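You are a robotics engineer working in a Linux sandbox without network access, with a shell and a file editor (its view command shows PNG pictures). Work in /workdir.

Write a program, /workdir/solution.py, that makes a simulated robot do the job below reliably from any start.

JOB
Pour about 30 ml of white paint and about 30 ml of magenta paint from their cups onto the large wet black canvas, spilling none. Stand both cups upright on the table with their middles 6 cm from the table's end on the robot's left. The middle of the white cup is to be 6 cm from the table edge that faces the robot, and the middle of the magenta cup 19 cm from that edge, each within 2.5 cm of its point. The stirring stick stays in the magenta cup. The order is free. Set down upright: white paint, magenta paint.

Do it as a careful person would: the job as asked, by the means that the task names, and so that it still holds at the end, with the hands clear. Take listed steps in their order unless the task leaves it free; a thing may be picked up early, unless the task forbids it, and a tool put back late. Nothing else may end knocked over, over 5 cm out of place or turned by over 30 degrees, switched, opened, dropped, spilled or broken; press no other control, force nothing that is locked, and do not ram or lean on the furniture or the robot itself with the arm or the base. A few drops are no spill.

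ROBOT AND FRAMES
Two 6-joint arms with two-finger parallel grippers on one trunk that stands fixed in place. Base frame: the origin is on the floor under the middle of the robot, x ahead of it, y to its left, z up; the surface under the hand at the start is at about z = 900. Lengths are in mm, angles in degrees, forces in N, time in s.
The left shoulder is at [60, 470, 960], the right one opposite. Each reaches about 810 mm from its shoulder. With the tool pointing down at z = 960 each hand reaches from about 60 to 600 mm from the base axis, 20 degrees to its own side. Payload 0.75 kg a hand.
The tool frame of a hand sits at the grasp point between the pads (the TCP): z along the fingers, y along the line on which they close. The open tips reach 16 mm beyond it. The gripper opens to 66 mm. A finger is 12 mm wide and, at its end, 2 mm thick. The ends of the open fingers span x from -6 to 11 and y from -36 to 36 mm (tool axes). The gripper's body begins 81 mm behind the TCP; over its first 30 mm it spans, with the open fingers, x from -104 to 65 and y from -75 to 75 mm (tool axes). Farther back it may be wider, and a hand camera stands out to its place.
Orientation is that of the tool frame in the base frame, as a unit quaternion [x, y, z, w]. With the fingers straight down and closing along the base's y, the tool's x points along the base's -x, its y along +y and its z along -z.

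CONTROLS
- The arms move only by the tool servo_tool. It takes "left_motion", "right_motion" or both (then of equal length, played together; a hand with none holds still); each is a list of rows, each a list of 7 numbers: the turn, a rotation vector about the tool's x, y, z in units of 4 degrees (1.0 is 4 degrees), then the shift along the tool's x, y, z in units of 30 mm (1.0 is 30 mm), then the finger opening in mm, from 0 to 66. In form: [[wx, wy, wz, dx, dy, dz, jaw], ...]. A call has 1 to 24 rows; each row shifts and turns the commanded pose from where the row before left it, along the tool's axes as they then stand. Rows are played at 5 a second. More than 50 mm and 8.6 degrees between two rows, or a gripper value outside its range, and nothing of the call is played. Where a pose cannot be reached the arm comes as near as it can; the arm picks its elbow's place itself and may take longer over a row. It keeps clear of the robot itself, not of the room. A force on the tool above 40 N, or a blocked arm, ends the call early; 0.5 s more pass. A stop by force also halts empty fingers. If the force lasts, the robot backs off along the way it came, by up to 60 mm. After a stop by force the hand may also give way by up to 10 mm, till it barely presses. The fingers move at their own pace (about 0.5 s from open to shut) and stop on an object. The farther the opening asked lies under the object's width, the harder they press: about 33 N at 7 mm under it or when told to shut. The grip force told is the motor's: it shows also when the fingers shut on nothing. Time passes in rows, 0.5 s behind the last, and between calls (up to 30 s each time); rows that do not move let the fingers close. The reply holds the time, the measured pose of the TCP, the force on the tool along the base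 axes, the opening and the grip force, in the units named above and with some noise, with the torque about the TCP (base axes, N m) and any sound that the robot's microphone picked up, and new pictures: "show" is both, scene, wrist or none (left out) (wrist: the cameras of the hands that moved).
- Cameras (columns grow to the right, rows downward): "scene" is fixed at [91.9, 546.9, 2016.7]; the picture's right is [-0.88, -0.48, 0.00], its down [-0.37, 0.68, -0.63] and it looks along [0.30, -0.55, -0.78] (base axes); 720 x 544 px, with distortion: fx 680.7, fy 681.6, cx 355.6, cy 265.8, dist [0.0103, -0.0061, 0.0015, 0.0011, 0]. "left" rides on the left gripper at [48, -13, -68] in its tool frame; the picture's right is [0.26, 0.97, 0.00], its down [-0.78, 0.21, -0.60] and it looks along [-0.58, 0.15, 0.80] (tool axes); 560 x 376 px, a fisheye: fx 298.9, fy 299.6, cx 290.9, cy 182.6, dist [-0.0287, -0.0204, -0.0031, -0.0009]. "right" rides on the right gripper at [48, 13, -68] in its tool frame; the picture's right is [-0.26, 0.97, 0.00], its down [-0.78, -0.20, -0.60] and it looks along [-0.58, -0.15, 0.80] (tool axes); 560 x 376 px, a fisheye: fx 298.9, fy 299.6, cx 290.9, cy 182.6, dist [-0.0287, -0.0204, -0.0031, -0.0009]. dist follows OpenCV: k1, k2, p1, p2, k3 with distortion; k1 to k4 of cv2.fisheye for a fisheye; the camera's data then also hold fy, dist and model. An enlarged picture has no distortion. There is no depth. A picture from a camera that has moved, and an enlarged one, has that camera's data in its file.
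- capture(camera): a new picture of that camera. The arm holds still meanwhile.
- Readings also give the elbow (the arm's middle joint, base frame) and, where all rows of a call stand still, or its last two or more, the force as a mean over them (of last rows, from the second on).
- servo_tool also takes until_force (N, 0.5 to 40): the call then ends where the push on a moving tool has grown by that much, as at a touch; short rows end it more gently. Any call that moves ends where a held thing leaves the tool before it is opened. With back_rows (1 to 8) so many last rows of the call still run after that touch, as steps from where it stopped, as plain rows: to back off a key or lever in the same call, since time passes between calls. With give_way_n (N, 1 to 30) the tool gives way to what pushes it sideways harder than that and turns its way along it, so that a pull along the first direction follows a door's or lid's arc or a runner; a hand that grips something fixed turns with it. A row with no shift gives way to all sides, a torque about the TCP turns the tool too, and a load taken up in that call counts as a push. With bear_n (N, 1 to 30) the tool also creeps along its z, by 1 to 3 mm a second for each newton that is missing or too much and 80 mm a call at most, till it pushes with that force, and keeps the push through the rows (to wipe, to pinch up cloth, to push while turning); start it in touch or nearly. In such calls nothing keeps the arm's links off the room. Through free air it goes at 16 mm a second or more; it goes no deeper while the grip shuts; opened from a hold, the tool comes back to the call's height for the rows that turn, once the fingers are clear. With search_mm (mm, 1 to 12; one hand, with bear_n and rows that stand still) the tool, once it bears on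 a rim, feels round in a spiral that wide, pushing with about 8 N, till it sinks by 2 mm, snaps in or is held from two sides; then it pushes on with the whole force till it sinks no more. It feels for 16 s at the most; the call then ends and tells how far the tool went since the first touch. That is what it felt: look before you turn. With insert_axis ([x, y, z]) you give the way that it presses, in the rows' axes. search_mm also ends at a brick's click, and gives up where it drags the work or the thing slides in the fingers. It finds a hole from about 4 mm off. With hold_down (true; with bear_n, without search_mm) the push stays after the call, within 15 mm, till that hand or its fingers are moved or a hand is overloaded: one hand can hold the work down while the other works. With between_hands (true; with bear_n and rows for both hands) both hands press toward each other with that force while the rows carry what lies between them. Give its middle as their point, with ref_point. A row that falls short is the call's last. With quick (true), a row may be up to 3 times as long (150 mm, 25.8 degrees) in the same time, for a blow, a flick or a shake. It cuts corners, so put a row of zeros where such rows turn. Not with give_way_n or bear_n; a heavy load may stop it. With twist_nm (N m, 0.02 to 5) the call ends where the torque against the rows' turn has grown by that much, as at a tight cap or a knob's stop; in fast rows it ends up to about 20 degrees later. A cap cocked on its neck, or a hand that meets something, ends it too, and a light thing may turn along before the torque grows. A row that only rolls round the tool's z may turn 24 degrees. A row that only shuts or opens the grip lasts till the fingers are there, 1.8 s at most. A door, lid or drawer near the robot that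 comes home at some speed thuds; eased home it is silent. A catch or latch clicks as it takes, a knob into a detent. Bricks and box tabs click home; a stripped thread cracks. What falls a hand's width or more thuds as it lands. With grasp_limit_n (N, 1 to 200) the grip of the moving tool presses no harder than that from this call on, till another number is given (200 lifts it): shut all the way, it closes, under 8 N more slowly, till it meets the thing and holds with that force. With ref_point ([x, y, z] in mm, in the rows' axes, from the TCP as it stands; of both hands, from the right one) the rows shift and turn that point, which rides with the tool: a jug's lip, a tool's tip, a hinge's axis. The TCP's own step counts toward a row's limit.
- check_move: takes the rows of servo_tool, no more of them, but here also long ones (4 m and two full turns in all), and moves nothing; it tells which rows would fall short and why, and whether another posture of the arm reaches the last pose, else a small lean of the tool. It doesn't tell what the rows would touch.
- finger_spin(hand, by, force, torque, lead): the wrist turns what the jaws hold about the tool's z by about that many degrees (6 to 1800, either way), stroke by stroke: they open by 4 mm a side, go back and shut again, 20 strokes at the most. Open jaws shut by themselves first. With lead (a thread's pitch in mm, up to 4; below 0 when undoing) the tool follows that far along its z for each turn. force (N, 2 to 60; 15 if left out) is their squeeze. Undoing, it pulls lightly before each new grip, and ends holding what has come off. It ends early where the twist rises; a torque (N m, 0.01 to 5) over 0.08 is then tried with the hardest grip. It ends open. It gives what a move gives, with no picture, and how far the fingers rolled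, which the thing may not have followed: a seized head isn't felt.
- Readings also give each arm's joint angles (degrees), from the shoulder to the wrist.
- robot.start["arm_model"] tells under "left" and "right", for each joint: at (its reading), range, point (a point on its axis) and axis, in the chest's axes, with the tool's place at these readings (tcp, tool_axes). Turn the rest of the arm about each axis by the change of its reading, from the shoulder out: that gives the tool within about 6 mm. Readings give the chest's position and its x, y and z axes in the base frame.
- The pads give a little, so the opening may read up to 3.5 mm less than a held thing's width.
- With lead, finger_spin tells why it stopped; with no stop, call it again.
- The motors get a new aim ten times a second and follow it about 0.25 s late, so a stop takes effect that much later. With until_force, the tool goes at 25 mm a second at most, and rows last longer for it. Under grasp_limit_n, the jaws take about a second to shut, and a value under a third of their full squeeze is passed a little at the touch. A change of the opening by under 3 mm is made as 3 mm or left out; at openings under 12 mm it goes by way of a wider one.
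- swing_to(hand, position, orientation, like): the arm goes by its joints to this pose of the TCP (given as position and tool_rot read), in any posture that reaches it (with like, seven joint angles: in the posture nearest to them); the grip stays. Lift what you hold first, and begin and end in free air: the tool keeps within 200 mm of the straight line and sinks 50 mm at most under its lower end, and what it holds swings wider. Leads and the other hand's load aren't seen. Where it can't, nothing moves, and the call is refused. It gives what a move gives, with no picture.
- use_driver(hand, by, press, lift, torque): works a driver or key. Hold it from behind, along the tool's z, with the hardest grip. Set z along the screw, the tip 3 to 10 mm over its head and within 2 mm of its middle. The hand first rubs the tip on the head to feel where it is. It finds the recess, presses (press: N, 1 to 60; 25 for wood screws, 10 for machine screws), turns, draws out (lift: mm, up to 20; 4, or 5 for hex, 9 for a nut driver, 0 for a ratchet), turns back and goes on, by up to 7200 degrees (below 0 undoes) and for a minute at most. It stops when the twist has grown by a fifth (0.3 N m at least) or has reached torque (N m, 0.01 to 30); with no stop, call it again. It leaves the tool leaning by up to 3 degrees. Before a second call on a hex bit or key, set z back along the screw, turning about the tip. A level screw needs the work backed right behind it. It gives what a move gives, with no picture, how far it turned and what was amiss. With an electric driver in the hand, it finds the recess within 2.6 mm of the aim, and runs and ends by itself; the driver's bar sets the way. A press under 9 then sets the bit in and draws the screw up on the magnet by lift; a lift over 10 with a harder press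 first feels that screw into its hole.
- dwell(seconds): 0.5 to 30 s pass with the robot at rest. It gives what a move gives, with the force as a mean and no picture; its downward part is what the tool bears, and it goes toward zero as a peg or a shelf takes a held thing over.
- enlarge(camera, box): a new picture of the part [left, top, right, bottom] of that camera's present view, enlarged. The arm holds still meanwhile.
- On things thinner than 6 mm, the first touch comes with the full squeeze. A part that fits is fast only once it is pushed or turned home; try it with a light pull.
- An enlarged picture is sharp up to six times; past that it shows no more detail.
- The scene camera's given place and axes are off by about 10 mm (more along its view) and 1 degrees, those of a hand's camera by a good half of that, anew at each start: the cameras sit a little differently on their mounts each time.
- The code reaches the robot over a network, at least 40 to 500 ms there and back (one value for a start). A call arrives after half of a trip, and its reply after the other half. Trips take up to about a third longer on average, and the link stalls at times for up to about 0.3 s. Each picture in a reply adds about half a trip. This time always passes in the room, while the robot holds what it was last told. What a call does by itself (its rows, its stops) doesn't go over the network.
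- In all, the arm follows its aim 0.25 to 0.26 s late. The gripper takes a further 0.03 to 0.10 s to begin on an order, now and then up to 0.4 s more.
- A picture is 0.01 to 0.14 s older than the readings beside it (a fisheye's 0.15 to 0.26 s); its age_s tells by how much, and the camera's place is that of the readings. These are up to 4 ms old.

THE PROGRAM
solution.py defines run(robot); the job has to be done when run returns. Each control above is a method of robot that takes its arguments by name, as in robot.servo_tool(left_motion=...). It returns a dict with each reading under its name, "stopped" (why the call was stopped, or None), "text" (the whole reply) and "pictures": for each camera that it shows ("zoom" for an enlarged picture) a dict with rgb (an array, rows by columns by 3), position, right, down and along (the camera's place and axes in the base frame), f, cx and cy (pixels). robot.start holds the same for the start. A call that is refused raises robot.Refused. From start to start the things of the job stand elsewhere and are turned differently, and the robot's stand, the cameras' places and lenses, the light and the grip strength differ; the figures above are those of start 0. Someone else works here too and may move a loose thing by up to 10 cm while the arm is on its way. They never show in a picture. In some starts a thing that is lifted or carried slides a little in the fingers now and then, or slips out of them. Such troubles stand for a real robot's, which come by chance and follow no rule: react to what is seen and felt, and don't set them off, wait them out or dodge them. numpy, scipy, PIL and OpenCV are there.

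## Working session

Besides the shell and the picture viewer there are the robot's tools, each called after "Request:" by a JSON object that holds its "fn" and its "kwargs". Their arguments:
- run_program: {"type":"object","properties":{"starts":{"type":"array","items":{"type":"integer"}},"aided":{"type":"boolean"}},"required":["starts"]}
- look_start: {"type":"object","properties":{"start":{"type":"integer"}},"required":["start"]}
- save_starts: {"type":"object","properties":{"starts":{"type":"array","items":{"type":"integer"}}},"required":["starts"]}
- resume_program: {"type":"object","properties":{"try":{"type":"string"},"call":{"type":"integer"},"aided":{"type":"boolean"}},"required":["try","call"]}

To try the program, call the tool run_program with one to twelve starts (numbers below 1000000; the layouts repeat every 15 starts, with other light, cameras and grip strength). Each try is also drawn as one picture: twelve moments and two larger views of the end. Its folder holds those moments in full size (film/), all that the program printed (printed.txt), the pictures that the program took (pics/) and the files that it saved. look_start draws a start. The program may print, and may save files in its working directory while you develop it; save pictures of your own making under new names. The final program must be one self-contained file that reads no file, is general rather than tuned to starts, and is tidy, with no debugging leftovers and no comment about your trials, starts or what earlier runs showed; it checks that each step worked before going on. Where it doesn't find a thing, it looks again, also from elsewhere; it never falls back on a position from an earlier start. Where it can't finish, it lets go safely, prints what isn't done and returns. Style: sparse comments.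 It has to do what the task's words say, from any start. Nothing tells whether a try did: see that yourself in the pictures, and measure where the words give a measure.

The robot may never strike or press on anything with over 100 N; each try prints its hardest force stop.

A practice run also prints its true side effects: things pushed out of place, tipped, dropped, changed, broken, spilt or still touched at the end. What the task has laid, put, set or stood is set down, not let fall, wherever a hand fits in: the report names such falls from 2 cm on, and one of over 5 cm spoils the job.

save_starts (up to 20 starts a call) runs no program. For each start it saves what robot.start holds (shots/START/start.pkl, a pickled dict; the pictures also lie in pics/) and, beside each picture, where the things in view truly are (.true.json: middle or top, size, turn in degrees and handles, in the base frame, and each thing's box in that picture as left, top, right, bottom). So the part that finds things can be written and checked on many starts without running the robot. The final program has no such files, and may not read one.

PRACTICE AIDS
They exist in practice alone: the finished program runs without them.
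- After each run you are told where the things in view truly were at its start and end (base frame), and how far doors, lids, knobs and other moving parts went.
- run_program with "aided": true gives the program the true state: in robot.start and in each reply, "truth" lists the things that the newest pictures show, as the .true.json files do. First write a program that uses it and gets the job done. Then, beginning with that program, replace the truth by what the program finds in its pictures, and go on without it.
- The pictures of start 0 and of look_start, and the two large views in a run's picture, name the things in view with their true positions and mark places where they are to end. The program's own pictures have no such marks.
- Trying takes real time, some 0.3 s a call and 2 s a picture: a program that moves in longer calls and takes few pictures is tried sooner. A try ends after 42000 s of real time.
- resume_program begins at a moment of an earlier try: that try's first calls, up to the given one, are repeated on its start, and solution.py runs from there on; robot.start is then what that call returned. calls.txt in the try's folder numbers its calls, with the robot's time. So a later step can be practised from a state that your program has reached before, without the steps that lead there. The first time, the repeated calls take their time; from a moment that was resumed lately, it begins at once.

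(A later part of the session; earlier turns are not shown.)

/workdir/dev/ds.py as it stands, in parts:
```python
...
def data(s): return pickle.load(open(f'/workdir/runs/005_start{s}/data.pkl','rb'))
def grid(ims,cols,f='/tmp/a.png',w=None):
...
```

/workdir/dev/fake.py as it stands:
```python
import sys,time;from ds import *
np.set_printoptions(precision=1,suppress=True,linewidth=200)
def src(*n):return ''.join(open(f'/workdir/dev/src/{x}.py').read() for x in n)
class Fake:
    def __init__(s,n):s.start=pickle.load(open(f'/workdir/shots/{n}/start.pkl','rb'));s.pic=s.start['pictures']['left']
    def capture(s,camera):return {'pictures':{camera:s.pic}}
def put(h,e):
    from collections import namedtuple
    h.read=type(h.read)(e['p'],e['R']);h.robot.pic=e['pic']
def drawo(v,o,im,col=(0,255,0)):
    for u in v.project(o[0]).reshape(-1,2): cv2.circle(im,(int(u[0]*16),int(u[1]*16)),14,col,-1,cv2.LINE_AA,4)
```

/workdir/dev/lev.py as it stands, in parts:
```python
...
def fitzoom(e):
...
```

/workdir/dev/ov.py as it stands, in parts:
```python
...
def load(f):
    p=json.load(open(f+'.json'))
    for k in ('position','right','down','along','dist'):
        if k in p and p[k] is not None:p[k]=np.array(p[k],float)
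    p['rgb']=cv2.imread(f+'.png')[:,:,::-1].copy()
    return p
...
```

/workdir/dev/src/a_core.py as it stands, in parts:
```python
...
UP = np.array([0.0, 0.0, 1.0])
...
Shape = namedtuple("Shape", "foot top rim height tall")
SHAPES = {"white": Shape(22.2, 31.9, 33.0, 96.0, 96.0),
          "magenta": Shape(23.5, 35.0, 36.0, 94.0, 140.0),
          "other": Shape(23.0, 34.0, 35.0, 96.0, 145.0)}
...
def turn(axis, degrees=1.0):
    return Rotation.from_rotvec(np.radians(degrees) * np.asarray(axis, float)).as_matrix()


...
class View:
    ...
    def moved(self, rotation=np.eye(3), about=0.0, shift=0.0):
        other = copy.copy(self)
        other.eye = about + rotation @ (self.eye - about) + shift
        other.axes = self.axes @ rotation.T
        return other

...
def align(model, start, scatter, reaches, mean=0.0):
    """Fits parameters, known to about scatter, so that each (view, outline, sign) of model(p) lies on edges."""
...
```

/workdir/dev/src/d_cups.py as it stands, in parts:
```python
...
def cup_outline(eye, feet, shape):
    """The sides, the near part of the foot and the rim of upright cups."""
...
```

```bash
cd /workdir/dev; cat > /tmp/t.py <<'E'
import sys;sys.path.insert(0,'/workdir/dev')
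from lev import *
ims=[]
for run in('012_start0','013_start2','013_start7'):
  L=pickle.load(open(f'/workdir/runs/{run}/log.pkl','rb'))
  for e in [e for e in L if e['kind']=='level'][:4]:
    v,q=fitzoom(e);sh=SHAPES[e['name']];foot=e['foot'];C=foot+48*UP
    def model(p):
        w=v.moved(turn(p[:3]),C,p[3:6]);return [(w,cup_outline(w.eye,foot,Shape(*p[6:],sh.height,0)),0)]
    p0=np.r_[np.zeros(6),sh[:3]];p=align(model,p0,np.array([3,3,3,20,20,20,3,3,3]),[6,4,3,3],p0);print(run,e['name'],p[6:],round(q,2))
    w,o,_=model(p)[0];im=np.clip(w.colour*230,0,255).astype(np.uint8);drawo(w,o,im);ims.append(im[:440,120:500])
grid(ims[:8],4)
E
python /tmp/t.py; python lev.py 013; cp /tmp/a.png /tmp/b.png;  python /tmp/t.py >/dev/null
```

```text
012_start0 white [21.7 31.9 33.3] 0.7
012_start0 white [21.8 32.5 34.2] 0.71
012_start0 magenta [24.6 35.1 37.3] 0.54
012_start0 magenta [23.6 34.8 36.5] 0.71
013_start2 white [21.6 32.7 33.6] 0.75
013_start2 white [21.3 32.6 33.5] 0.74
013_start2 magenta [23.6 35.6 36.9] 0.69
013_start2 magenta [24.1 35.5 37.1] 0.72
013_start7 white [22.1 32.3 34.5] 0.73
013_start7 white [21.8 33.5 33.1] 0.69
013_start7 magenta [23.9 35.5 36.1] 0.68
013_start7 magenta [23.4 36.1 36.7] 0.66
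013_start1 w lev 40.0->27.8 = 24.2 ml; static 62.8->68.5; first wet 66.0 (303) max 72.1 area 6786
013_start2 w lev 59.6->58.6 = 2.4 ml; static 50.7->51.5; first wet 67.2 (728) max 74.1 area 4786
013_start2 m lev 43.4->34.8 = 20.9 ml; static 57.9->62.4; first wet 64.4 (220) max 70.2 area 10305
013_start3 w lev 47.8->36.0 = 24.9 ml; static 58.8->64.7; first wet 63.0 (156) max 70.0 area 9158
013_start3 m lev 46.6->47.6 = -2.6 ml; static 56.1->55.5; first wet 65.3 (5009) max 71.5 area 0
013_start5 w lev 45.8->29.2 = 33.9 ml; static 59.9->67.9; first wet 60.5 (578) max 67.4 area 8933
013_start7 w lev 50.0->34.4 = 33.1 ml; static 57.5->65.4; first wet 59.3 (58) max 66.1 area 7742
013_start7 m lev 54.0->41.8 = 31.9 ml; static 51.1->58.8; first wet 53.0 (259) max 60.7 area 11106
```

View /tmp/a.png

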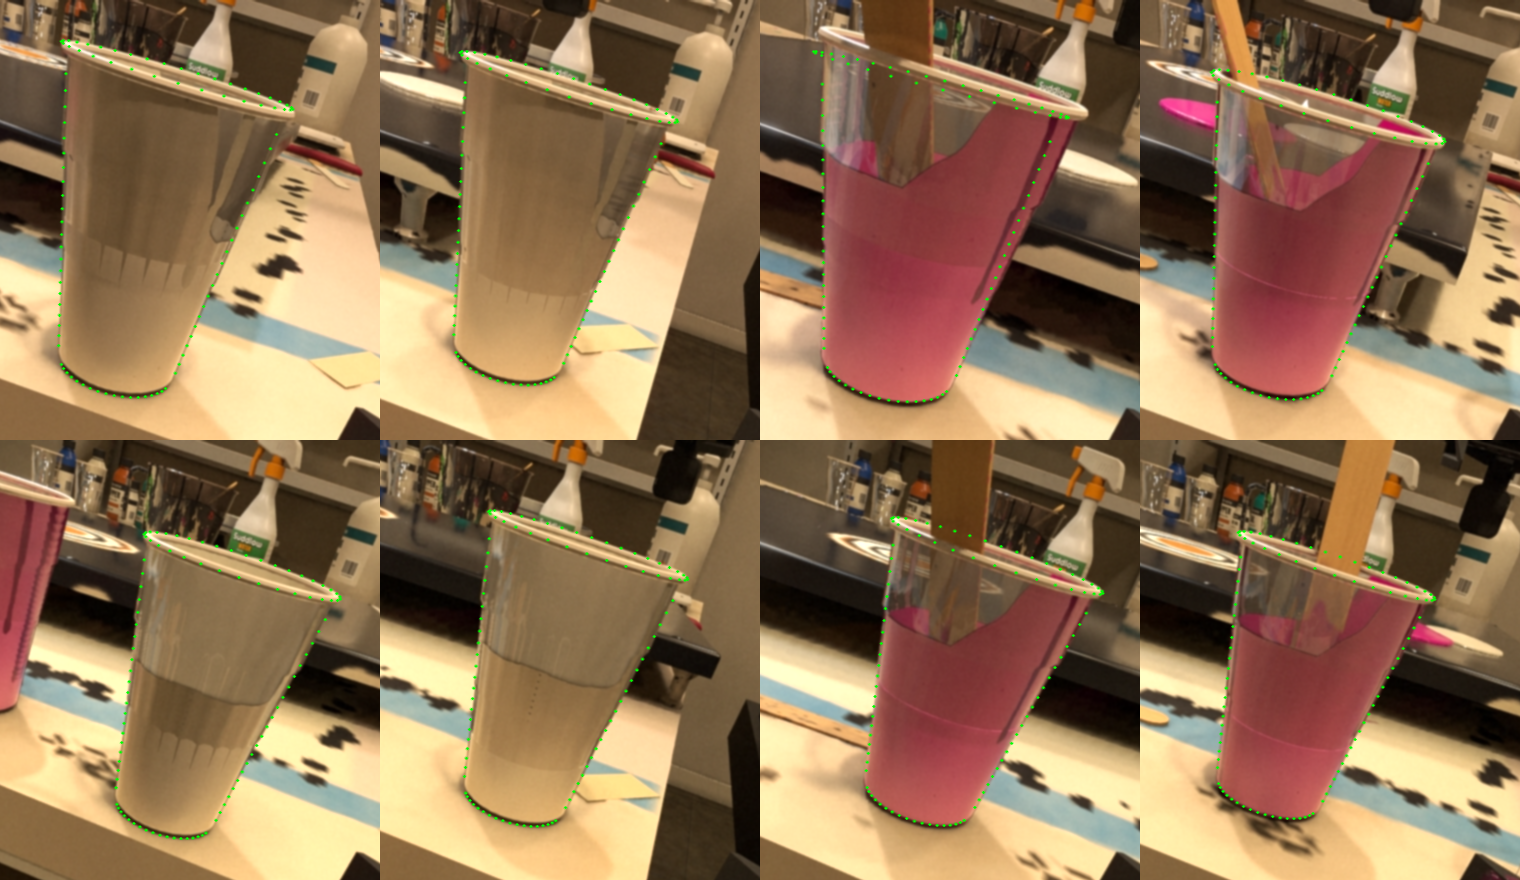

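View /tmp/b.png

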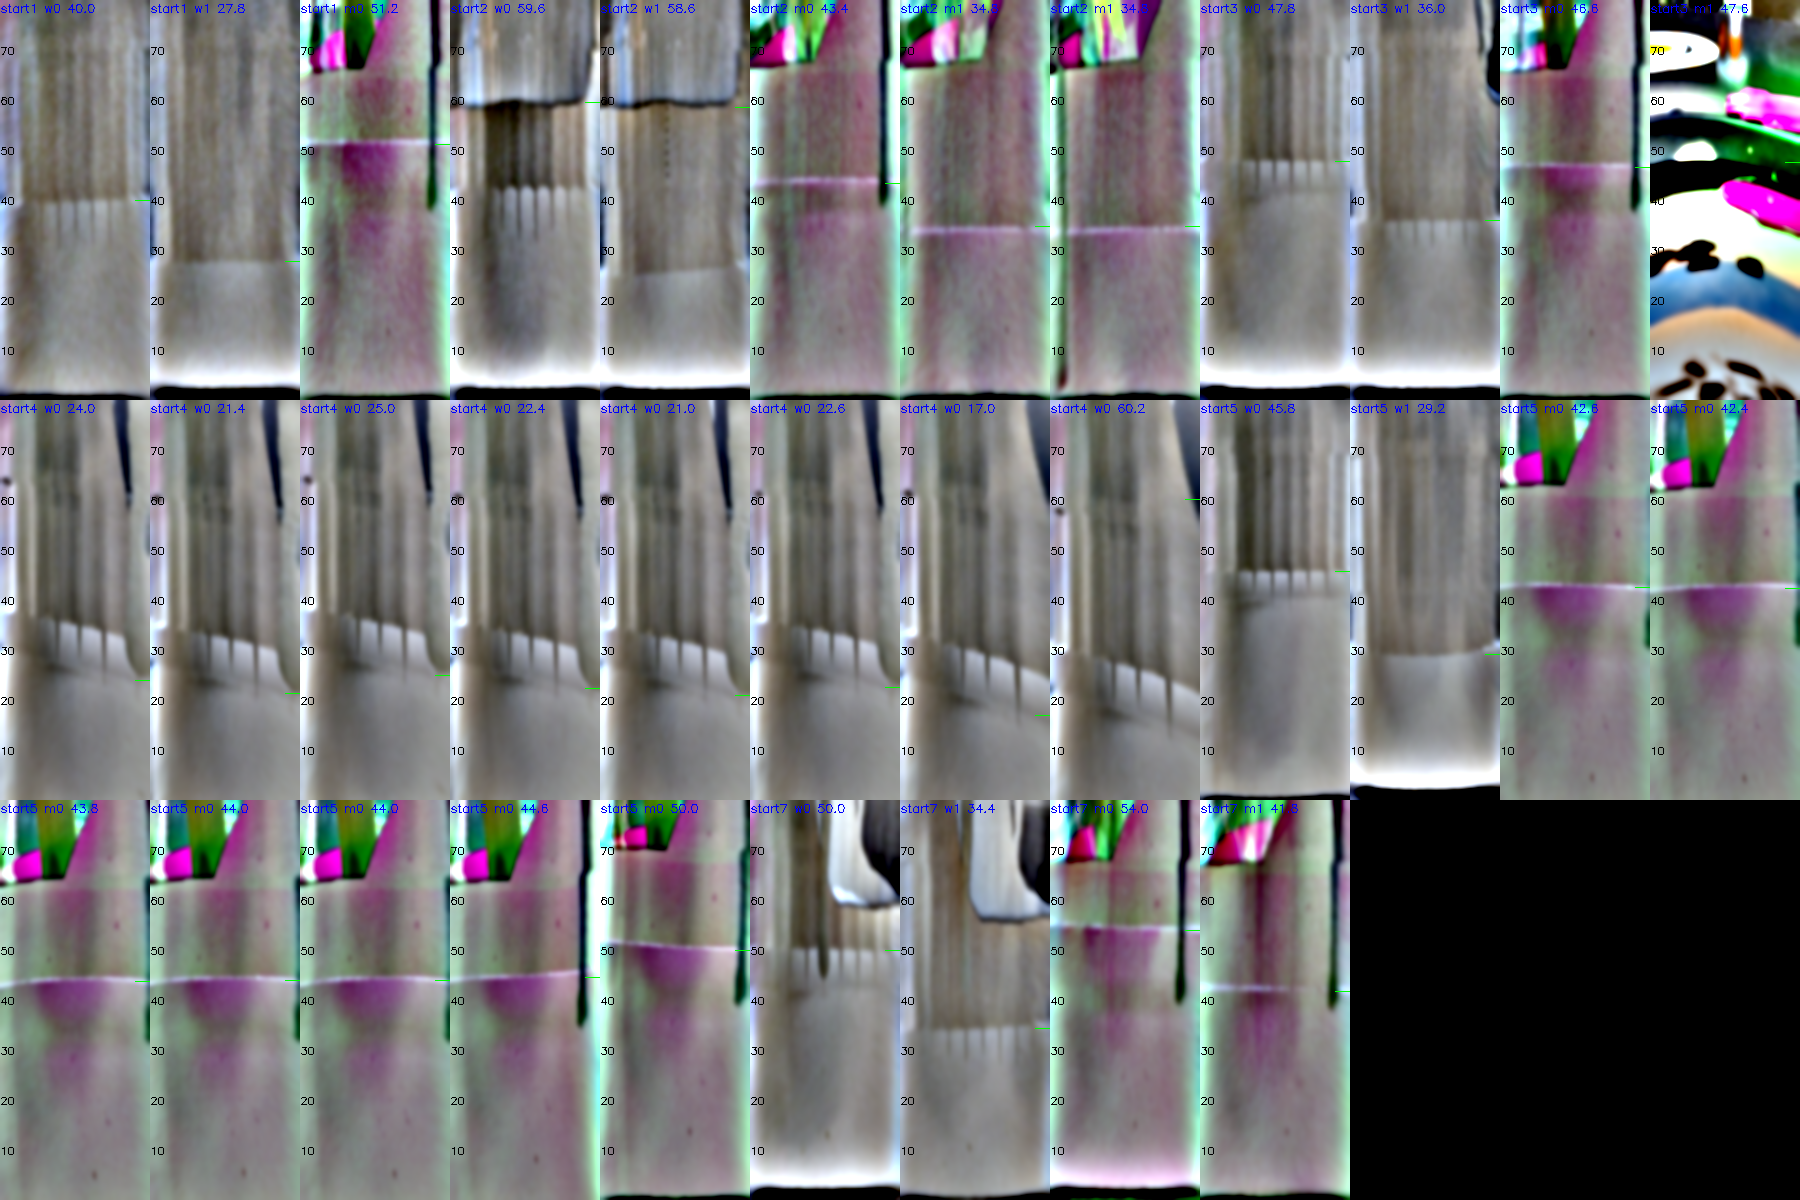

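```bash
cd /workdir/dev; python - <<'E'
from fake import *
ims=[]
for s in (1,2,7,9):
    D=pickle.load(open(f'/workdir/runs/009_start{s}/data.pkl','rb'))
    if s==1:print(list(D));
    for k in D:
        if 'held' in k or k[1:] in('h','up','back'):
            p=D[k];p=p[0] if isinstance(p,(tuple,list)) else p;p=p.get('pic',p);im=p['rgb'].astype(float);ims.append(np.clip(im/np.percentile(im,97)*240,0,255).astype(np.uint8))
grid(ims,4,w=480) if ims else None
E
grep -n "held" p6.py p7.py | head
```

```text
['scene', 'truth', 'r0', 'w0', 'wheld', 'wpour', 'wlip', 'w1', 'wpud', 'm0', 'mheld', 'mpour', 'mlip', 'm1', 'mpud', 'end']
p7.py:29:        a.go(a.cp,jaw=0,grasp_limit_n=12,hold=5,show='wrist');a.tell('shut');D[k+'held']=a.o['pictures']['left']
```

View /tmp/a.png

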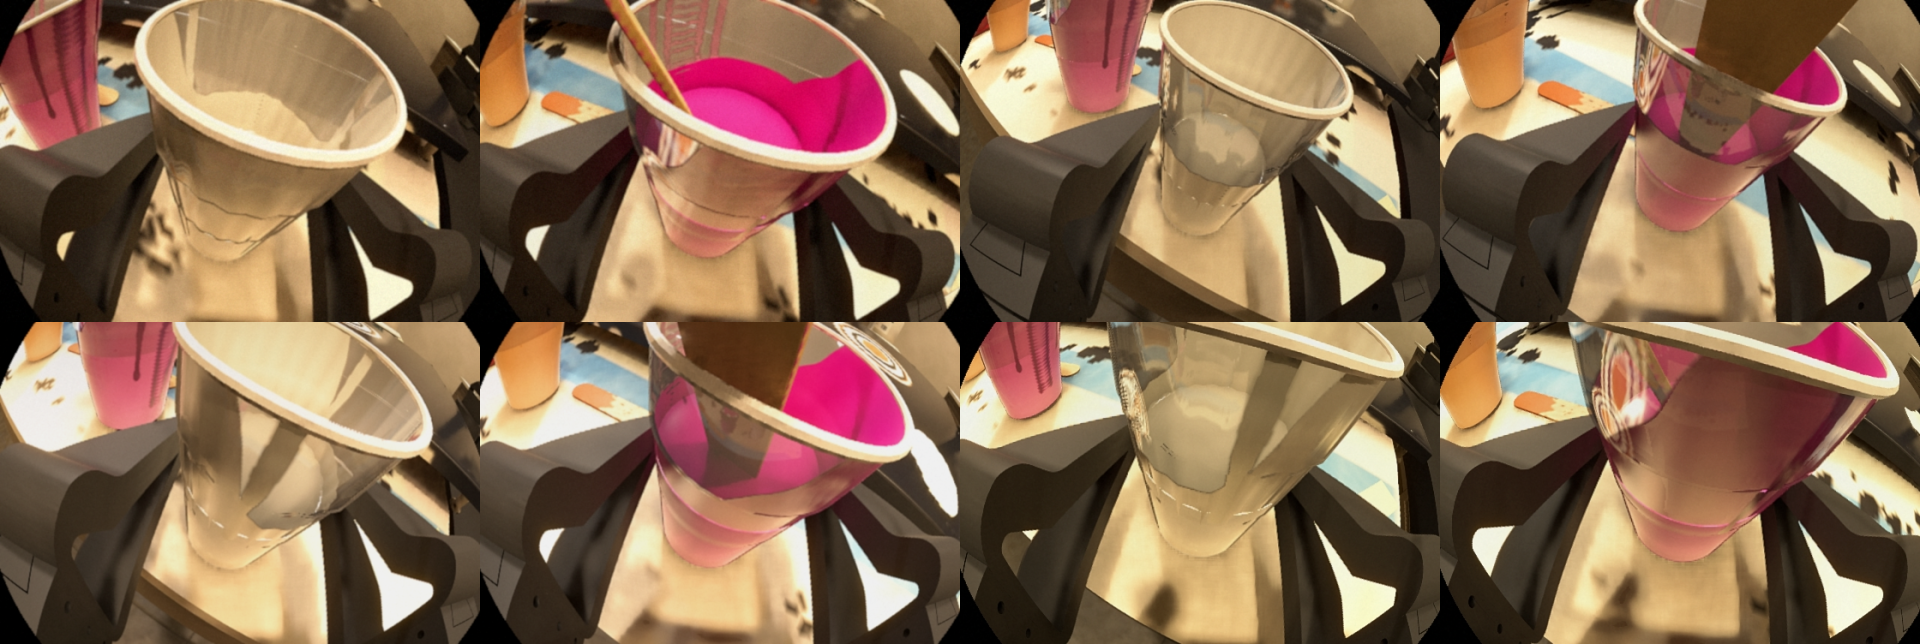

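```bash
cd /workdir/dev && cat mk.sh && wc -l src/* && cat src/a_core.py src/b_scene.py
```

```text
#!/bin/bash
cd /workdir/dev/src; cat a_core.py b_scene.py c_hand.py d_cups.py e_plan.py f_job.py ${1:+z_debug.py} > /workdir/solution.py; python -m py_compile /workdir/solution.py && wc -l /workdir/solution.py; rm -rf /workdir/__pycache__
  200 src/a_core.py
  105 src/b_scene.py
  141 src/c_hand.py
   91 src/d_cups.py
  115 src/e_plan.py
  250 src/f_job.py
   61 src/z_debug.py
  963 total
"""Pours 30 ml of white and of magenta paint on the canvas and stands the cups at the table's left end.

The left hand carries the cups; the right hand's camera watches the paint land. Lengths are in mm.
"""
import copy
import functools
from collections import namedtuple

import cv2
import numpy as np
from scipy.optimize import brentq, least_squares
from scipy.spatial.transform import Rotation

UP = np.array([0.0, 0.0, 1.0])
TABLE_Z, TABLE_THICK = 900.0, 38.0
CANVAS_SIZE, CANVAS_Z, CANVAS_THICK = np.array([610.0, 466.0]), 950.0, 20.0

# Radii of the foot, the wall's top and the rim; height; top of what stands in it.
Shape = namedtuple("Shape", "foot top rim height tall")
SHAPES = {"white": Shape(22.2, 31.9, 33.0, 96.0, 96.0),
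          "magenta": Shape(23.5, 35.0, 36.0, 94.0, 140.0),
          "other": Shape(23.0, 34.0, 35.0, 96.0, 145.0)}
# From the table's near left corner.
GOALS = {"white": np.array([60.0, -60.0, 0.0]), "magenta": np.array([190.0, -60.0, 0.0])}
AMOUNT_ML = 30.0


class Trouble(Exception):
    pass


# ---------------------------------------------------------------- geometry

def turn(axis, degrees=1.0):
    return Rotation.from_rotvec(np.radians(degrees) * np.asarray(axis, float)).as_matrix()


def turn_vector(rotation):
    return np.degrees(Rotation.from_matrix(rotation).as_rotvec())


def level_way(degrees):
    a = np.radians(degrees)
    return np.stack([np.cos(a), np.sin(a), np.zeros_like(a)], axis=-1)


def bearing(vector):
    return np.degrees(np.arctan2(vector[..., 1], vector[..., 0]))


def at_height(xy, z):
    return np.array([xy[0], xy[1], z], float)


def apart(a, b):
    return np.linalg.norm((np.asarray(a) - b)[..., :2], axis=-1)


def lattice(*ranges):
    return np.stack(np.meshgrid(*ranges, indexing="ij"), axis=-1).reshape(-1, len(ranges)).astype(float)


def spread(half, step):
    return np.arange(-half, half + step / 2, step)


# An outline is a pair of arrays: points and their tangents.

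def segment(a, b, n):
    a, b = np.asarray(a, float)[..., None, :], np.asarray(b, float)[..., None, :]
    points = a + (b - a) * np.linspace(0, 1, n)[:, None]
    return points, np.broadcast_to((b - a) / np.linalg.norm(b - a, axis=-1, keepdims=True), points.shape)


def arc(centre, radius, degrees):
    out = level_way(degrees)
    points = centre[..., None, :] + radius * out
    return points, np.broadcast_to(np.cross(UP, out), points.shape)


def joined(*outlines):
    return tuple(np.concatenate(part, axis=-2) for part in zip(*outlines))


def placed(outline, rotation, position):
    return outline[0] @ rotation.T + np.asarray(position)[..., None, :], outline[1] @ rotation.T


# ---------------------------------------------------------------- pictures

class View:
    """A picture with its camera and its edges."""

    def __init__(self, picture):
        self.eye = np.array(picture["position"], float)
        self.axes = Rotation.from_matrix([picture["right"], picture["down"], picture["along"]]).as_matrix()
        self.focal = np.array([picture["f"], picture.get("fy") or picture["f"]])
        self.centre = np.array([picture["cx"], picture["cy"]])
        self.fisheye = picture.get("model") == "fisheye"
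        self.dist = np.zeros(5) if picture.get("dist") is None else np.array(picture["dist"], float)
        self.rgb = cv2.GaussianBlur(np.asarray(picture["rgb"], np.float32), (0, 0), 1.0)
        self.colour = self.rgb / max(float(np.percentile(self.rgb.mean(axis=2), 95)), 1.0)
        log = np.log(self.colour + 0.15)
        self.gx, self.gy = cv2.Scharr(log, -1, 1, 0) / 32, cv2.Scharr(log, -1, 0, 1) / 32
        self.usable = np.zeros(self.rgb.shape[:2], np.float32)
        self.usable[3:-3, 3:-3] = 1

    def moved(self, rotation=np.eye(3), about=0.0, shift=0.0):
        other = copy.copy(self)
        other.eye = about + rotation @ (self.eye - about) + shift
        other.axes = self.axes @ rotation.T
        return other

    def blurred(self, pixels):
        other = copy.copy(self)
        other.gx, other.gy = (cv2.GaussianBlur(g, (0, 0), pixels) * pixels for g in (self.gx, self.gy))
        return other

    def project(self, points):
        c = (np.asarray(points, float) - self.eye) @ self.axes.T
        d = self.dist
        if self.fisheye:
            r = np.hypot(c[..., 0], c[..., 1]) + 1e-9
            t = np.minimum(np.arctan2(r, c[..., 2]), 1.3)
            t2 = t * t
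            xy = c[..., :2] * (t * (1 + t2 * (d[0] + t2 * (d[1] + t2 * (d[2] + t2 * d[3])))) / r)[..., None]
        else:
            x, y = (np.clip(c[..., i] / np.maximum(c[..., 2], 1), -1.5, 1.5) for i in (0, 1))
            r2 = x * x + y * y
            k = 1 + r2 * (d[0] + r2 * (d[1] + r2 * d[4]))
            xy = np.stack([x * k + 2 * d[2] * x * y + d[3] * (r2 + 2 * x * x),
                           y * k + 2 * d[3] * x * y + d[2] * (r2 + 2 * y * y)], axis=-1)
        return xy * self.focal + self.centre

    def trace(self, outline):
        """Pixels of an outline, and unit normals that point to its left."""
        uv = self.project(outline[0])
        t = self.project(outline[0] + 0.2 * outline[1]) - uv
        t /= np.linalg.norm(t, axis=-1, keepdims=True) + 1e-12
        return uv, np.stack([t[..., 1], -t[..., 0]], axis=-1)

    @staticmethod
    def sample(image, uv):
        n = uv.size // 2
        maps = np.zeros((-(-n // 1024) * 1024, 2), np.float32)
        maps[:n] = uv.reshape(-1, 2)
        got = cv2.remap(image, maps.reshape(-1, 1024, 2), None, cv2.INTER_LINEAR)
        return got.reshape(len(maps), -1)[:n].reshape(uv.shape[:-1] + image.shape[2:])

    def from_above(self, image, middle, half, step):
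        """The level plane through a point as a map indexed by x and y, and the places of its cells."""
        cells = spread(half, step)
        places = (middle + lattice(cells, cells, [0])).reshape(len(cells), len(cells), 3)
        return self.sample(image, self.project(places)), places

    def edge(self, uv, normal, sign):
        """Strength of an edge across the normal; with a sign, only of one that brightens that way."""
        gx, gy = self.sample(self.gx, uv), self.sample(self.gy, uv)
        nx, ny = normal[..., :1], normal[..., 1:]
        across, along = gx * nx + gy * ny, gx * ny - gy * nx
        strength = sign * across.mean(axis=-1) if sign else np.sqrt((across ** 2).mean(axis=-1))
        return np.maximum(strength - np.sqrt((along ** 2).mean(axis=-1)), 0) * self.sample(self.usable, uv)

    def match(self, outline, sign=0, faint=0.03, least_seen=0.7):
        """How much of an outline lies on edges, from 0 to 1."""
        uv, normal = self.trace(outline)
        strength = self.edge(uv, normal, sign)
        seen = self.sample(self.usable, uv).mean(axis=-1)
        return (strength / (strength + faint)).mean(axis=-1) / np.maximum(seen, least_seen)

    def snap(self, outline, reach, sign):
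        """The nearest strong edge to each point of an outline: pixel, normal and weight."""
        uv, normal = self.trace(outline)
        steps = spread(reach, 0.25)
        e = self.edge(uv[:, None] + steps[:, None] * normal[:, None], normal[:, None], sign)
        peak = np.zeros_like(e)
        peak[:, 1:-1] = np.where((e[:, 1:-1] >= e[:, :-2]) & (e[:, 1:-1] > e[:, 2:]), e[:, 1:-1], 0)
        peak /= peak + 0.02
        k = np.argmax(peak * np.exp(-0.7 * (steps / reach) ** 2), axis=1)
        return uv + steps[k, None] * normal, normal, peak[np.arange(len(k)), k]


def align(model, start, scatter, reaches, mean=0.0):
    """Fits parameters, known to about scatter, so that each (view, outline, sign) of model(p) lies on edges."""
    p = np.array(start, float)
    for reach in reaches:
        marks = [view.snap(outline, reach, sign) for view, outline, sign in model(p)]
        soft = max(1.0, reach / 3)

        def misses(q):
            return np.concatenate([((view.project(outline[0]) - uv) * normal).sum(axis=1)
                                   for (view, outline, _), (uv, normal, _) in zip(model(q), marks)])

        for _ in range(2):
            weights = np.concatenate([m[2] for m in marks]) / np.sqrt(soft ** 2 + misses(p) ** 2) / 2
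            p = least_squares(lambda q: np.r_[misses(q) * weights, (q - mean) / scatter],
                              p, method="lm", max_nfev=4 * (len(p) + 1)).x
    return p


# ---------------------------------------------------------------- table and canvas

def table_edges(eye, corner, length=450.0):
    """The table's left end and its near edge, each with the underside's edge if that shows."""
    sides = [([length, 0, 0], [8, 0, 0], 40, eye[1] > corner[1]), ([0, -6, 0], [0, -125, 0], 24, eye[0] < corner[0])]
    edges = []
    for a, b, n, side_shows in sides:
        top = segment(a, b, n)
        edges.append(joined(top, placed(top, np.eye(3), -TABLE_THICK * UP)) if side_shows else top)
    return edges


def guess_corner(view):
    """Where the table's two edges meet in the scene picture, and their turn."""
    coarse = view.blurred(2.0)
    best = (-1.0, None)
    for x, y in lattice(np.arange(200, 451, 50), np.arange(75, 426, 50)):
        places = lattice(x + spread(24, 6), y + spread(24, 6), [TABLE_Z])
        for yaw in (-2, 0, 2):
            score = np.prod([coarse.match(placed(edge, turn(UP, yaw), places), 1, 0.15)
                             for edge in table_edges(view.eye, (x, y), 700)], axis=0)
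            if score.max() > best[0]:
                best = (score.max(), (places[score.argmax()], yaw))
    return best[1]


class Canvas:
    """The canvas's top. Its near end sags where its feet stand off the table."""

    def __init__(self, x, y, yaw, sag=0.0, lean=0.0):
        self.middle = np.array([x, y, CANVAS_Z - np.radians(sag) * CANVAS_SIZE[0] / 2])
        self.axes = turn([lean, -sag, 0]) @ turn(UP, yaw)

    def margin(self, points):
        flat = (np.asarray(points)[..., :2] - self.middle[:2]) @ self.axes[:2, :2]
        return (CANVAS_SIZE / 2 - np.abs(flat)).min(axis=-1)

    def height(self, point):
        return self.middle[2] - (point - self.middle)[:2] @ self.axes[:2, 2]

    def silhouette(self, eye):
        corners = np.array([[1, 1], [-1, 1], [-1, -1], [1, -1], [1, 1]]) * CANVAS_SIZE / 2
        eye = (eye - self.middle) @ self.axes
        sides = []
        for a, b in zip(corners, corners[1:]):
            out = (a + b) / 2
            z = -CANVAS_THICK if eye[:2] @ out > out @ out else 0.0
            sides.append(segment(at_height(a + 0.04 * (b - a), z), at_height(b + 0.04 * (a - b), z), 40))
        return placed(joined(*sides), self.axes, self.middle)


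def guess_canvas(view, corner):
    """Where a dark rectangle of the canvas's size lies on the bright table."""
    step, band = 6.0, 40.0
    dark = (view.colour.mean(axis=2) < 0.3).astype(np.float32) - 0.5
    chart, places = view.from_above(dark * view.usable, at_height(corner + [350, -480, 0], CANVAS_Z - 10), 780, step)
    cells = spread(420, step)
    around = lattice(cells, cells)
    best = (-np.inf, None)
    for yaw in np.arange(-45, 135, 3):
        margin = Canvas(0, 0, yaw).margin(around).reshape(len(cells), -1)
        pattern = np.select([margin > band, margin > 0, margin > -band], [0.3, 1.0, -1.0]).astype(np.float32)
        score = cv2.matchTemplate(chart, pattern, cv2.TM_CCORR)
        i, j = np.array(np.unravel_index(score.argmax(), score.shape)) + len(cells) // 2
        if score.max() > best[0]:
            best = (score.max(), np.array([*places[i, j, :2], yaw]))
    return best[1]


def read_scene(picture):
    """The table's near left corner and the canvas, or None."""
    view = View(picture)
    corner, yaw = guess_corner(view)
    view = view.moved(turn(UP, -yaw), corner)
    edges = table_edges(view.eye, corner, 1100) + [segment([0, -750, 0], [0, -1350, 0], 30)]
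    edges = [placed(edge, np.eye(3), corner) for edge in edges]

    def camera(p):
        return view.moved(turn(p[:3]), corner, p[3:6])

    def table(p):
        return [(camera(p), edge, 1) for edge in edges]

    def both(p):
        return table(p) + [(camera(p), Canvas(*p[6:]).silhouette(view.eye), -1)]

    scatter = np.array([1, 1, 1.5, 15, 15, 15, 50, 50, 10, 0.7, 0.7])
    square = align(table, np.zeros(6), scatter[:6], [6, 4, 2])
    coarse = camera(square).blurred(1.5)
    guess = guess_canvas(coarse, corner)
    shifts = lattice(spread(36, 3), spread(36, 3), [0])
    fits = []
    for sag in (0.0, 3.3):
        tries = [(turned, coarse.match(placed(Canvas(*guess + [0, 0, turned], sag).silhouette(view.eye),
                                              np.eye(3), shifts), -1, 0.1)) for turned in spread(4, 1)]
        turned, score = max(tries, key=lambda t: t[1].max())
        canvas = [*guess + shifts[score.argmax()] + [0, 0, turned], sag, 0]
        fits.append(align(both, [*square, *canvas], scatter, [6, 4, 3, 2], np.r_[np.zeros(6), canvas]))
    scores = [[seen.match(outline, sign, 0.06) for seen, outline, sign in both(p)] for p in fits]
    best = np.argmax([score[-1] for score in scores])
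    if min(scores[best][:2]) < 0.25 or scores[best][-1] < 0.3:
        return None
    return corner, Canvas(*fits[best][6:])
```

```bash
cd /workdir/dev && cat src/c_hand.py src/d_cups.py
```

```text
# ---------------------------------------------------------------- hands

Pose = namedtuple("Pose", "position axes")
OPEN, WRIST = 66.0, 200.0
# One open finger in tool axes: edges that its camera sees, and what it hides.
FINGER_EDGES = [((6.4, 33, 16), (-0.3, 33, 16), 8), ((-3, 33.3, 12.7), (-24.4, 38.9, -47.3), 25),
                ((7.9, 36.1, 14.4), (17.3, 55.2, -31.2), 25), ((9, 33.6, 10.4), (17.4, 38.2, -34.1), 14),
                ((3.9, 36.1, -13.3), (9.1, 38.6, -38.9), 10)]
FINGER_SHADE = np.array([(-1.8, 33, 16), (7.9, 33, 16), (7.6, 35.4, 16), (18.4, 57.4, -36.4), (30, 62, -45),
                         (30, 70, -70), (-60, 60, -70), (-40, 39, -62), (-25.6, 39.2, -50.6)])


def facing(heading, pitch):
    """Tool axes for fingers that point that way and close level, the camera on top."""
    return turn(UP, heading) @ turn([0, 1, 0], pitch) @ np.array([[0, 0, 1], [0, -1, 0], [1, 0, 0]])


def wrist_of(pose):
    return pose.position - WRIST * pose.axes[:, 2]


def bent(pose, error):
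    """A pose turned about its wrist and shifted: the way a hand truly lies off its readings."""
    axes = turn(error[:3]) @ pose.axes
    return Pose(wrist_of(pose) + error[3:6] + WRIST * axes[:, 2], axes)


class Hand:
    """An arm. Its moves take true poses; read and aim are in the motors' terms."""

    def __init__(self, robot, side):
        self.robot, self.side = robot, side
        self.model = robot.start["arm_model"][side]
        self.chest = np.array(robot.start["chest position"], float)
        self.shoulder = self.chest + self.model["point"][1]
        self.error, self.jaw, self.snaps = np.zeros(6), OPEN, []
        self.take(robot.start)
        self.aim = self.read

    def take(self, reply):
        self.read = Pose(np.array(reply[self.side + "_position"], float),
                         Rotation.from_quat(reply[self.side + "_tool_rot"]).as_matrix())
        self.width, self.joints = reply[self.side + "_width"], np.array(reply[self.side + "_joint angles"], float)

    @property
    def pose(self):
        return bent(self.read, self.error)

    def joints_for(self, pose, joints):
        """Joint angles near the given ones that reach a pose with room to spare, or None."""
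        goal = bent(pose, -self.error)
        at, limits, points, axes = (np.array(self.model[k], float) for k in ("at", "range", "point", "axis"))
        spare = np.where(np.ptp(limits, axis=1) > 0, 6.0, 0.0)
        for _ in range(25):
            turns = Rotation.from_rotvec(axes * np.radians(joints - at)[:, None]).as_matrix()
            rotation, shift, hinges = np.eye(3), self.chest, []
            for point, axis, step in zip(points, axes, turns):
                hinges.append((rotation @ point + shift, rotation @ axis))
                rotation, shift = rotation @ step, shift + rotation @ (point - step @ point)
            tcp, (pivots, ways) = rotation @ self.model["tcp"] + shift, np.array(hinges).transpose(1, 0, 2)
            twist = turn_vector(goal.axes @ np.array(self.model["tool_axes"]) @ rotation.T)
            miss = np.r_[goal.position - tcp, WRIST * np.radians(twist)]
            if np.linalg.norm(miss) < 1:
                return joints
            slope = np.c_[np.cross(ways, tcp - pivots), WRIST * ways]
            step = np.degrees(np.linalg.solve(slope @ slope.T + 100 * np.eye(len(joints)), slope @ miss))
            joints = np.clip(joints + step / max(1, np.abs(step).max() / 25), limits[:, 0] + spare, limits[:, 1] - spare)
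        return None

    def reaches(self, poses):
        joints = self.joints
        for pose in poses:
            joints = self.joints_for(pose, joints)
            if joints is None:
                return False
        return True

    def steer(self, goal, mm=30.0, degrees=6.0, rest=0, **options):
        """Takes the aim straight to a goal, by so much a row, and rests there for some rows."""
        start, twist = self.aim, turn_vector(self.aim.axes.T @ goal.axes)
        way = goal.position - start.position
        n = int(max(1, np.ceil(np.linalg.norm(way) / mm), np.ceil(np.linalg.norm(twist) / degrees)))
        rows = [[*twist / n / 4, *way @ start.axes @ turn(twist, k / n) / n / 30, self.jaw] for k in range(n)]
        rows = np.array(rows + [[0] * 6 + [self.jaw]] * rest, float)
        for part in np.array_split(rows, -(-len(rows) // 24)):
            reply = self.robot.servo_tool(**{self.side + "_motion": part.tolist()}, **options)
            self.take(reply)
            if reply["stopped"]:
                self.aim = self.read
                raise Trouble(f"the {self.side} hand {reply['stopped']}")
        self.aim = goal

    def move(self, pose, **how):
        self.steer(bent(pose, -self.error), **how)

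    def nudge(self, pose, gain=1.0, **how):
        """Moves the aim by what separates the hand from a pose, which makes up for the joints' lag."""
        now = self.pose
        self.steer(Pose(self.aim.position + gain * (pose.position - now.position),
                        turn(turn_vector(pose.axes @ now.axes.T), gain) @ self.aim.axes), **how)

    def settle(self, pose, within, **how):
        self.move(pose, rest=1, **how)
        for _ in range(4):
            if np.linalg.norm(self.pose.position - pose.position) < within:
                break
            self.nudge(pose, 0.7, mm=12, rest=1)

    def grip(self, jaw, **options):
        self.jaw = jaw
        self.steer(self.aim, rest=7, **options)

    def camera_mount(self, picture):
        """How the camera sits off its given place, in tool axes, as its pictures of the open fingers show."""
        self.snaps = self.snaps[-11:] + [picture["rgb"]]
        view = View(dict(picture, rgb=np.mean(self.snaps, axis=0)))
        view = view.moved(self.read.axes.T, self.read.position, -self.read.position)
        fingers = joined(*(segment(np.multiply(a, [1, side, 1]), np.multiply(b, [1, side, 1]), n)
                           for a, b, n in FINGER_EDGES for side in (1, -1)))
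        shifts = lattice(spread(12, 1.5), spread(9, 1.5), spread(15, 1.5))
        shift = shifts[view.blurred(1.5).match(placed(fingers, np.eye(3), -shifts)).argmax()]
        return align(lambda p: [(view.moved(turn(p[:3]), view.eye, p[3:]), fingers, 0)],
                     [0, 0, 0, *shift], np.array([0.5, 0.5, 0.5, 5, 5, 5]), [8, 5, 3])

    def picture(self):
        return self.robot.capture(camera=self.side)["pictures"][self.side]

    def look(self):
        """What the open hand sees, as a function of its error."""
        picture = self.picture()
        mount, view, (tcp, axes) = self.camera_mount(picture), View(picture), self.read
        view = view.moved(turn(axes @ mount[:3]), view.eye, axes @ mount[3:])
        for side in (1, -1):
            shade = segment(FINGER_SHADE, np.roll(FINGER_SHADE, -1, axis=0), 8)[0].reshape(-1, 3) * [1, side, 1]
            pixels = view.project(tcp + shade @ axes.T).astype(np.int32)
            cv2.fillPoly(view.usable, [pixels], 0)
            cv2.polylines(view.usable, [pixels], True, 0, 9)
        wrist = wrist_of(self.read)
        return lambda error: view.moved(turn(error[:3]), wrist, error[3:6])


# ---------------------------------------------------------------- the table's end and the cups

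def cup_outline(eye, feet, shape):
    """The sides, the near part of the foot and the rim of upright cups."""
    toward = bearing(eye - feet)[..., None]
    girth = shape.foot + (shape.top - shape.foot) * (eye - feet)[..., 2] / shape.height
    half = np.degrees(np.arccos(np.clip(girth / apart(eye, feet), -0.99, 0.99)))[..., None]
    sides = [segment(*(feet + level_way((toward + side * half)[..., 0]) * wall_radius(shape, z) + z * UP
                       for z in (5, shape.height - 8)), 22) for side in (1, -1)]
    return joined(*sides, arc(feet, shape.foot - 0.7, toward + half * np.linspace(-0.85, 0.85, 18)),
                  arc(feet + (shape.height - 1) * UP, shape.rim, toward + np.arange(0, 360, 10)))


def wall_radius(shape, z):
    return shape.foot + (shape.top - shape.foot) * z / shape.height


def paint_in(view, foot):
    """What a cup holds, by the colour of its wall, or None where that is hidden."""
    front = bearing(view.eye - foot) + spread(50, 10)
    uv = view.project([arc(foot + z * UP, wall_radius(SHAPES["other"], z), front)[0] for z in range(6, 36, 4)])
    seen = view.sample(view.usable, uv) > 0.5
    if seen.mean() < 0.25:
        return None
    red, green, blue = np.median(view.sample(view.colour, uv)[seen], axis=0) + 0.01
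    if red * blue > 1.7 * green ** 2:
        return "magenta"
    return "white" if red < 2.2 * blue else "other"


def find_table_end(sight, corner):
    """The error of a hand whose camera looks at the table's end, where neither is well known."""
    eye = sight(np.zeros(6)).eye
    edges = [placed(edge, np.eye(3), corner) for edge in table_edges(eye, corner)]

    def search(errors, shifts, edge, blur):
        scores = [sight(error).blurred(blur).match(placed(edge, np.eye(3), -shifts), 1, 0.1) for error in errors]
        i, j = np.unravel_index(np.argmax(scores), np.shape(scores))
        return errors[i] + [0, 0, 0, *shifts[j]]

    def fit(error, parts):
        return align(lambda e: [(sight(e), edge, 1) for edge in parts], error, np.array([4, 4, 4, 30, 30, 10]), [8, 5, 3])

    rolls = lattice([0], spread(10, 2), spread(5, 5), [0], [0], [0])
    error = fit(search(rolls, lattice([0], spread(110, 4), spread(30, 10)), edges[0], 2.0), edges[:1])
    error = fit(search([error], lattice(spread(130, 2), [0], [0]), edges[1], 3.0), edges)
    return error if min(sight(error).match(edge, 1, 0.06) for edge in edges) > 0.35 else None


def spot_cups(view, corner):
    """The cups along the table's end, by what they hold."""
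    feet = corner + lattice(np.arange(24, 560, 4), -np.arange(16, 240, 4), [0])
    coarse = view.blurred(1.5)
    score = np.max([coarse.match(cup_outline(view.eye, feet, SHAPES[name])) for name in GOALS], axis=0)
    found = {}
    while score.max() > 0.3:
        foot = feet[score.argmax()]
        found.setdefault(paint_in(view, foot), foot)
        score[apart(feet, foot) < 62] = 0
    found.pop(None, None)
    return found


def fit_cups(sight, error, corner, cups):
    """Refines a hand's error and the cups' places together. Gives them, and how well each cup shows."""
    edges = [placed(edge, np.eye(3), corner) for edge in table_edges(sight(error).eye, corner)]

    def feet(p):
        return {name: at_height(xy, TABLE_Z) for name, xy in zip(cups, p[6:].reshape(-1, 2))}

    def model(p):
        view = sight(p[:6])
        return ([(view, cup_outline(view.eye, foot, SHAPES[name]), 0) for name, foot in feet(p).items()]
                + [(view, edge, 1) for edge in edges])

    def quality(p):
        return [view.match(outline, sign, 0.03, 0.5) for view, outline, sign in model(p)]

    mean = np.r_[error, np.ravel([foot[:2] for foot in cups.values()])]
    scatter = np.r_[[2.0] * 3, [5.0] * 3, [5.0] * 2 * len(cups)]
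    shifts, coarse = lattice(spread(18, 2), spread(18, 3), spread(15, 2.5)), sight(error).blurred(2.5)
    score = sum(coarse.match(placed(outline, np.eye(3), -shifts), sign, 0.06, 0.5) for _, outline, sign in model(mean))
    starts = [mean]
    for _ in range(2):
        shift = shifts[score.argmax()]
        starts.append(mean + np.r_[0, 0, 0, shift, np.zeros(2 * len(cups))])
        score[np.linalg.norm(shifts - shift, axis=1) < 9] = 0
    best = max((align(model, start, scatter, [12, 8, 5, 3], mean) for start in starts), key=lambda p: sum(quality(p)))
    return best[:6], feet(best), dict(zip(cups, quality(best)))
```

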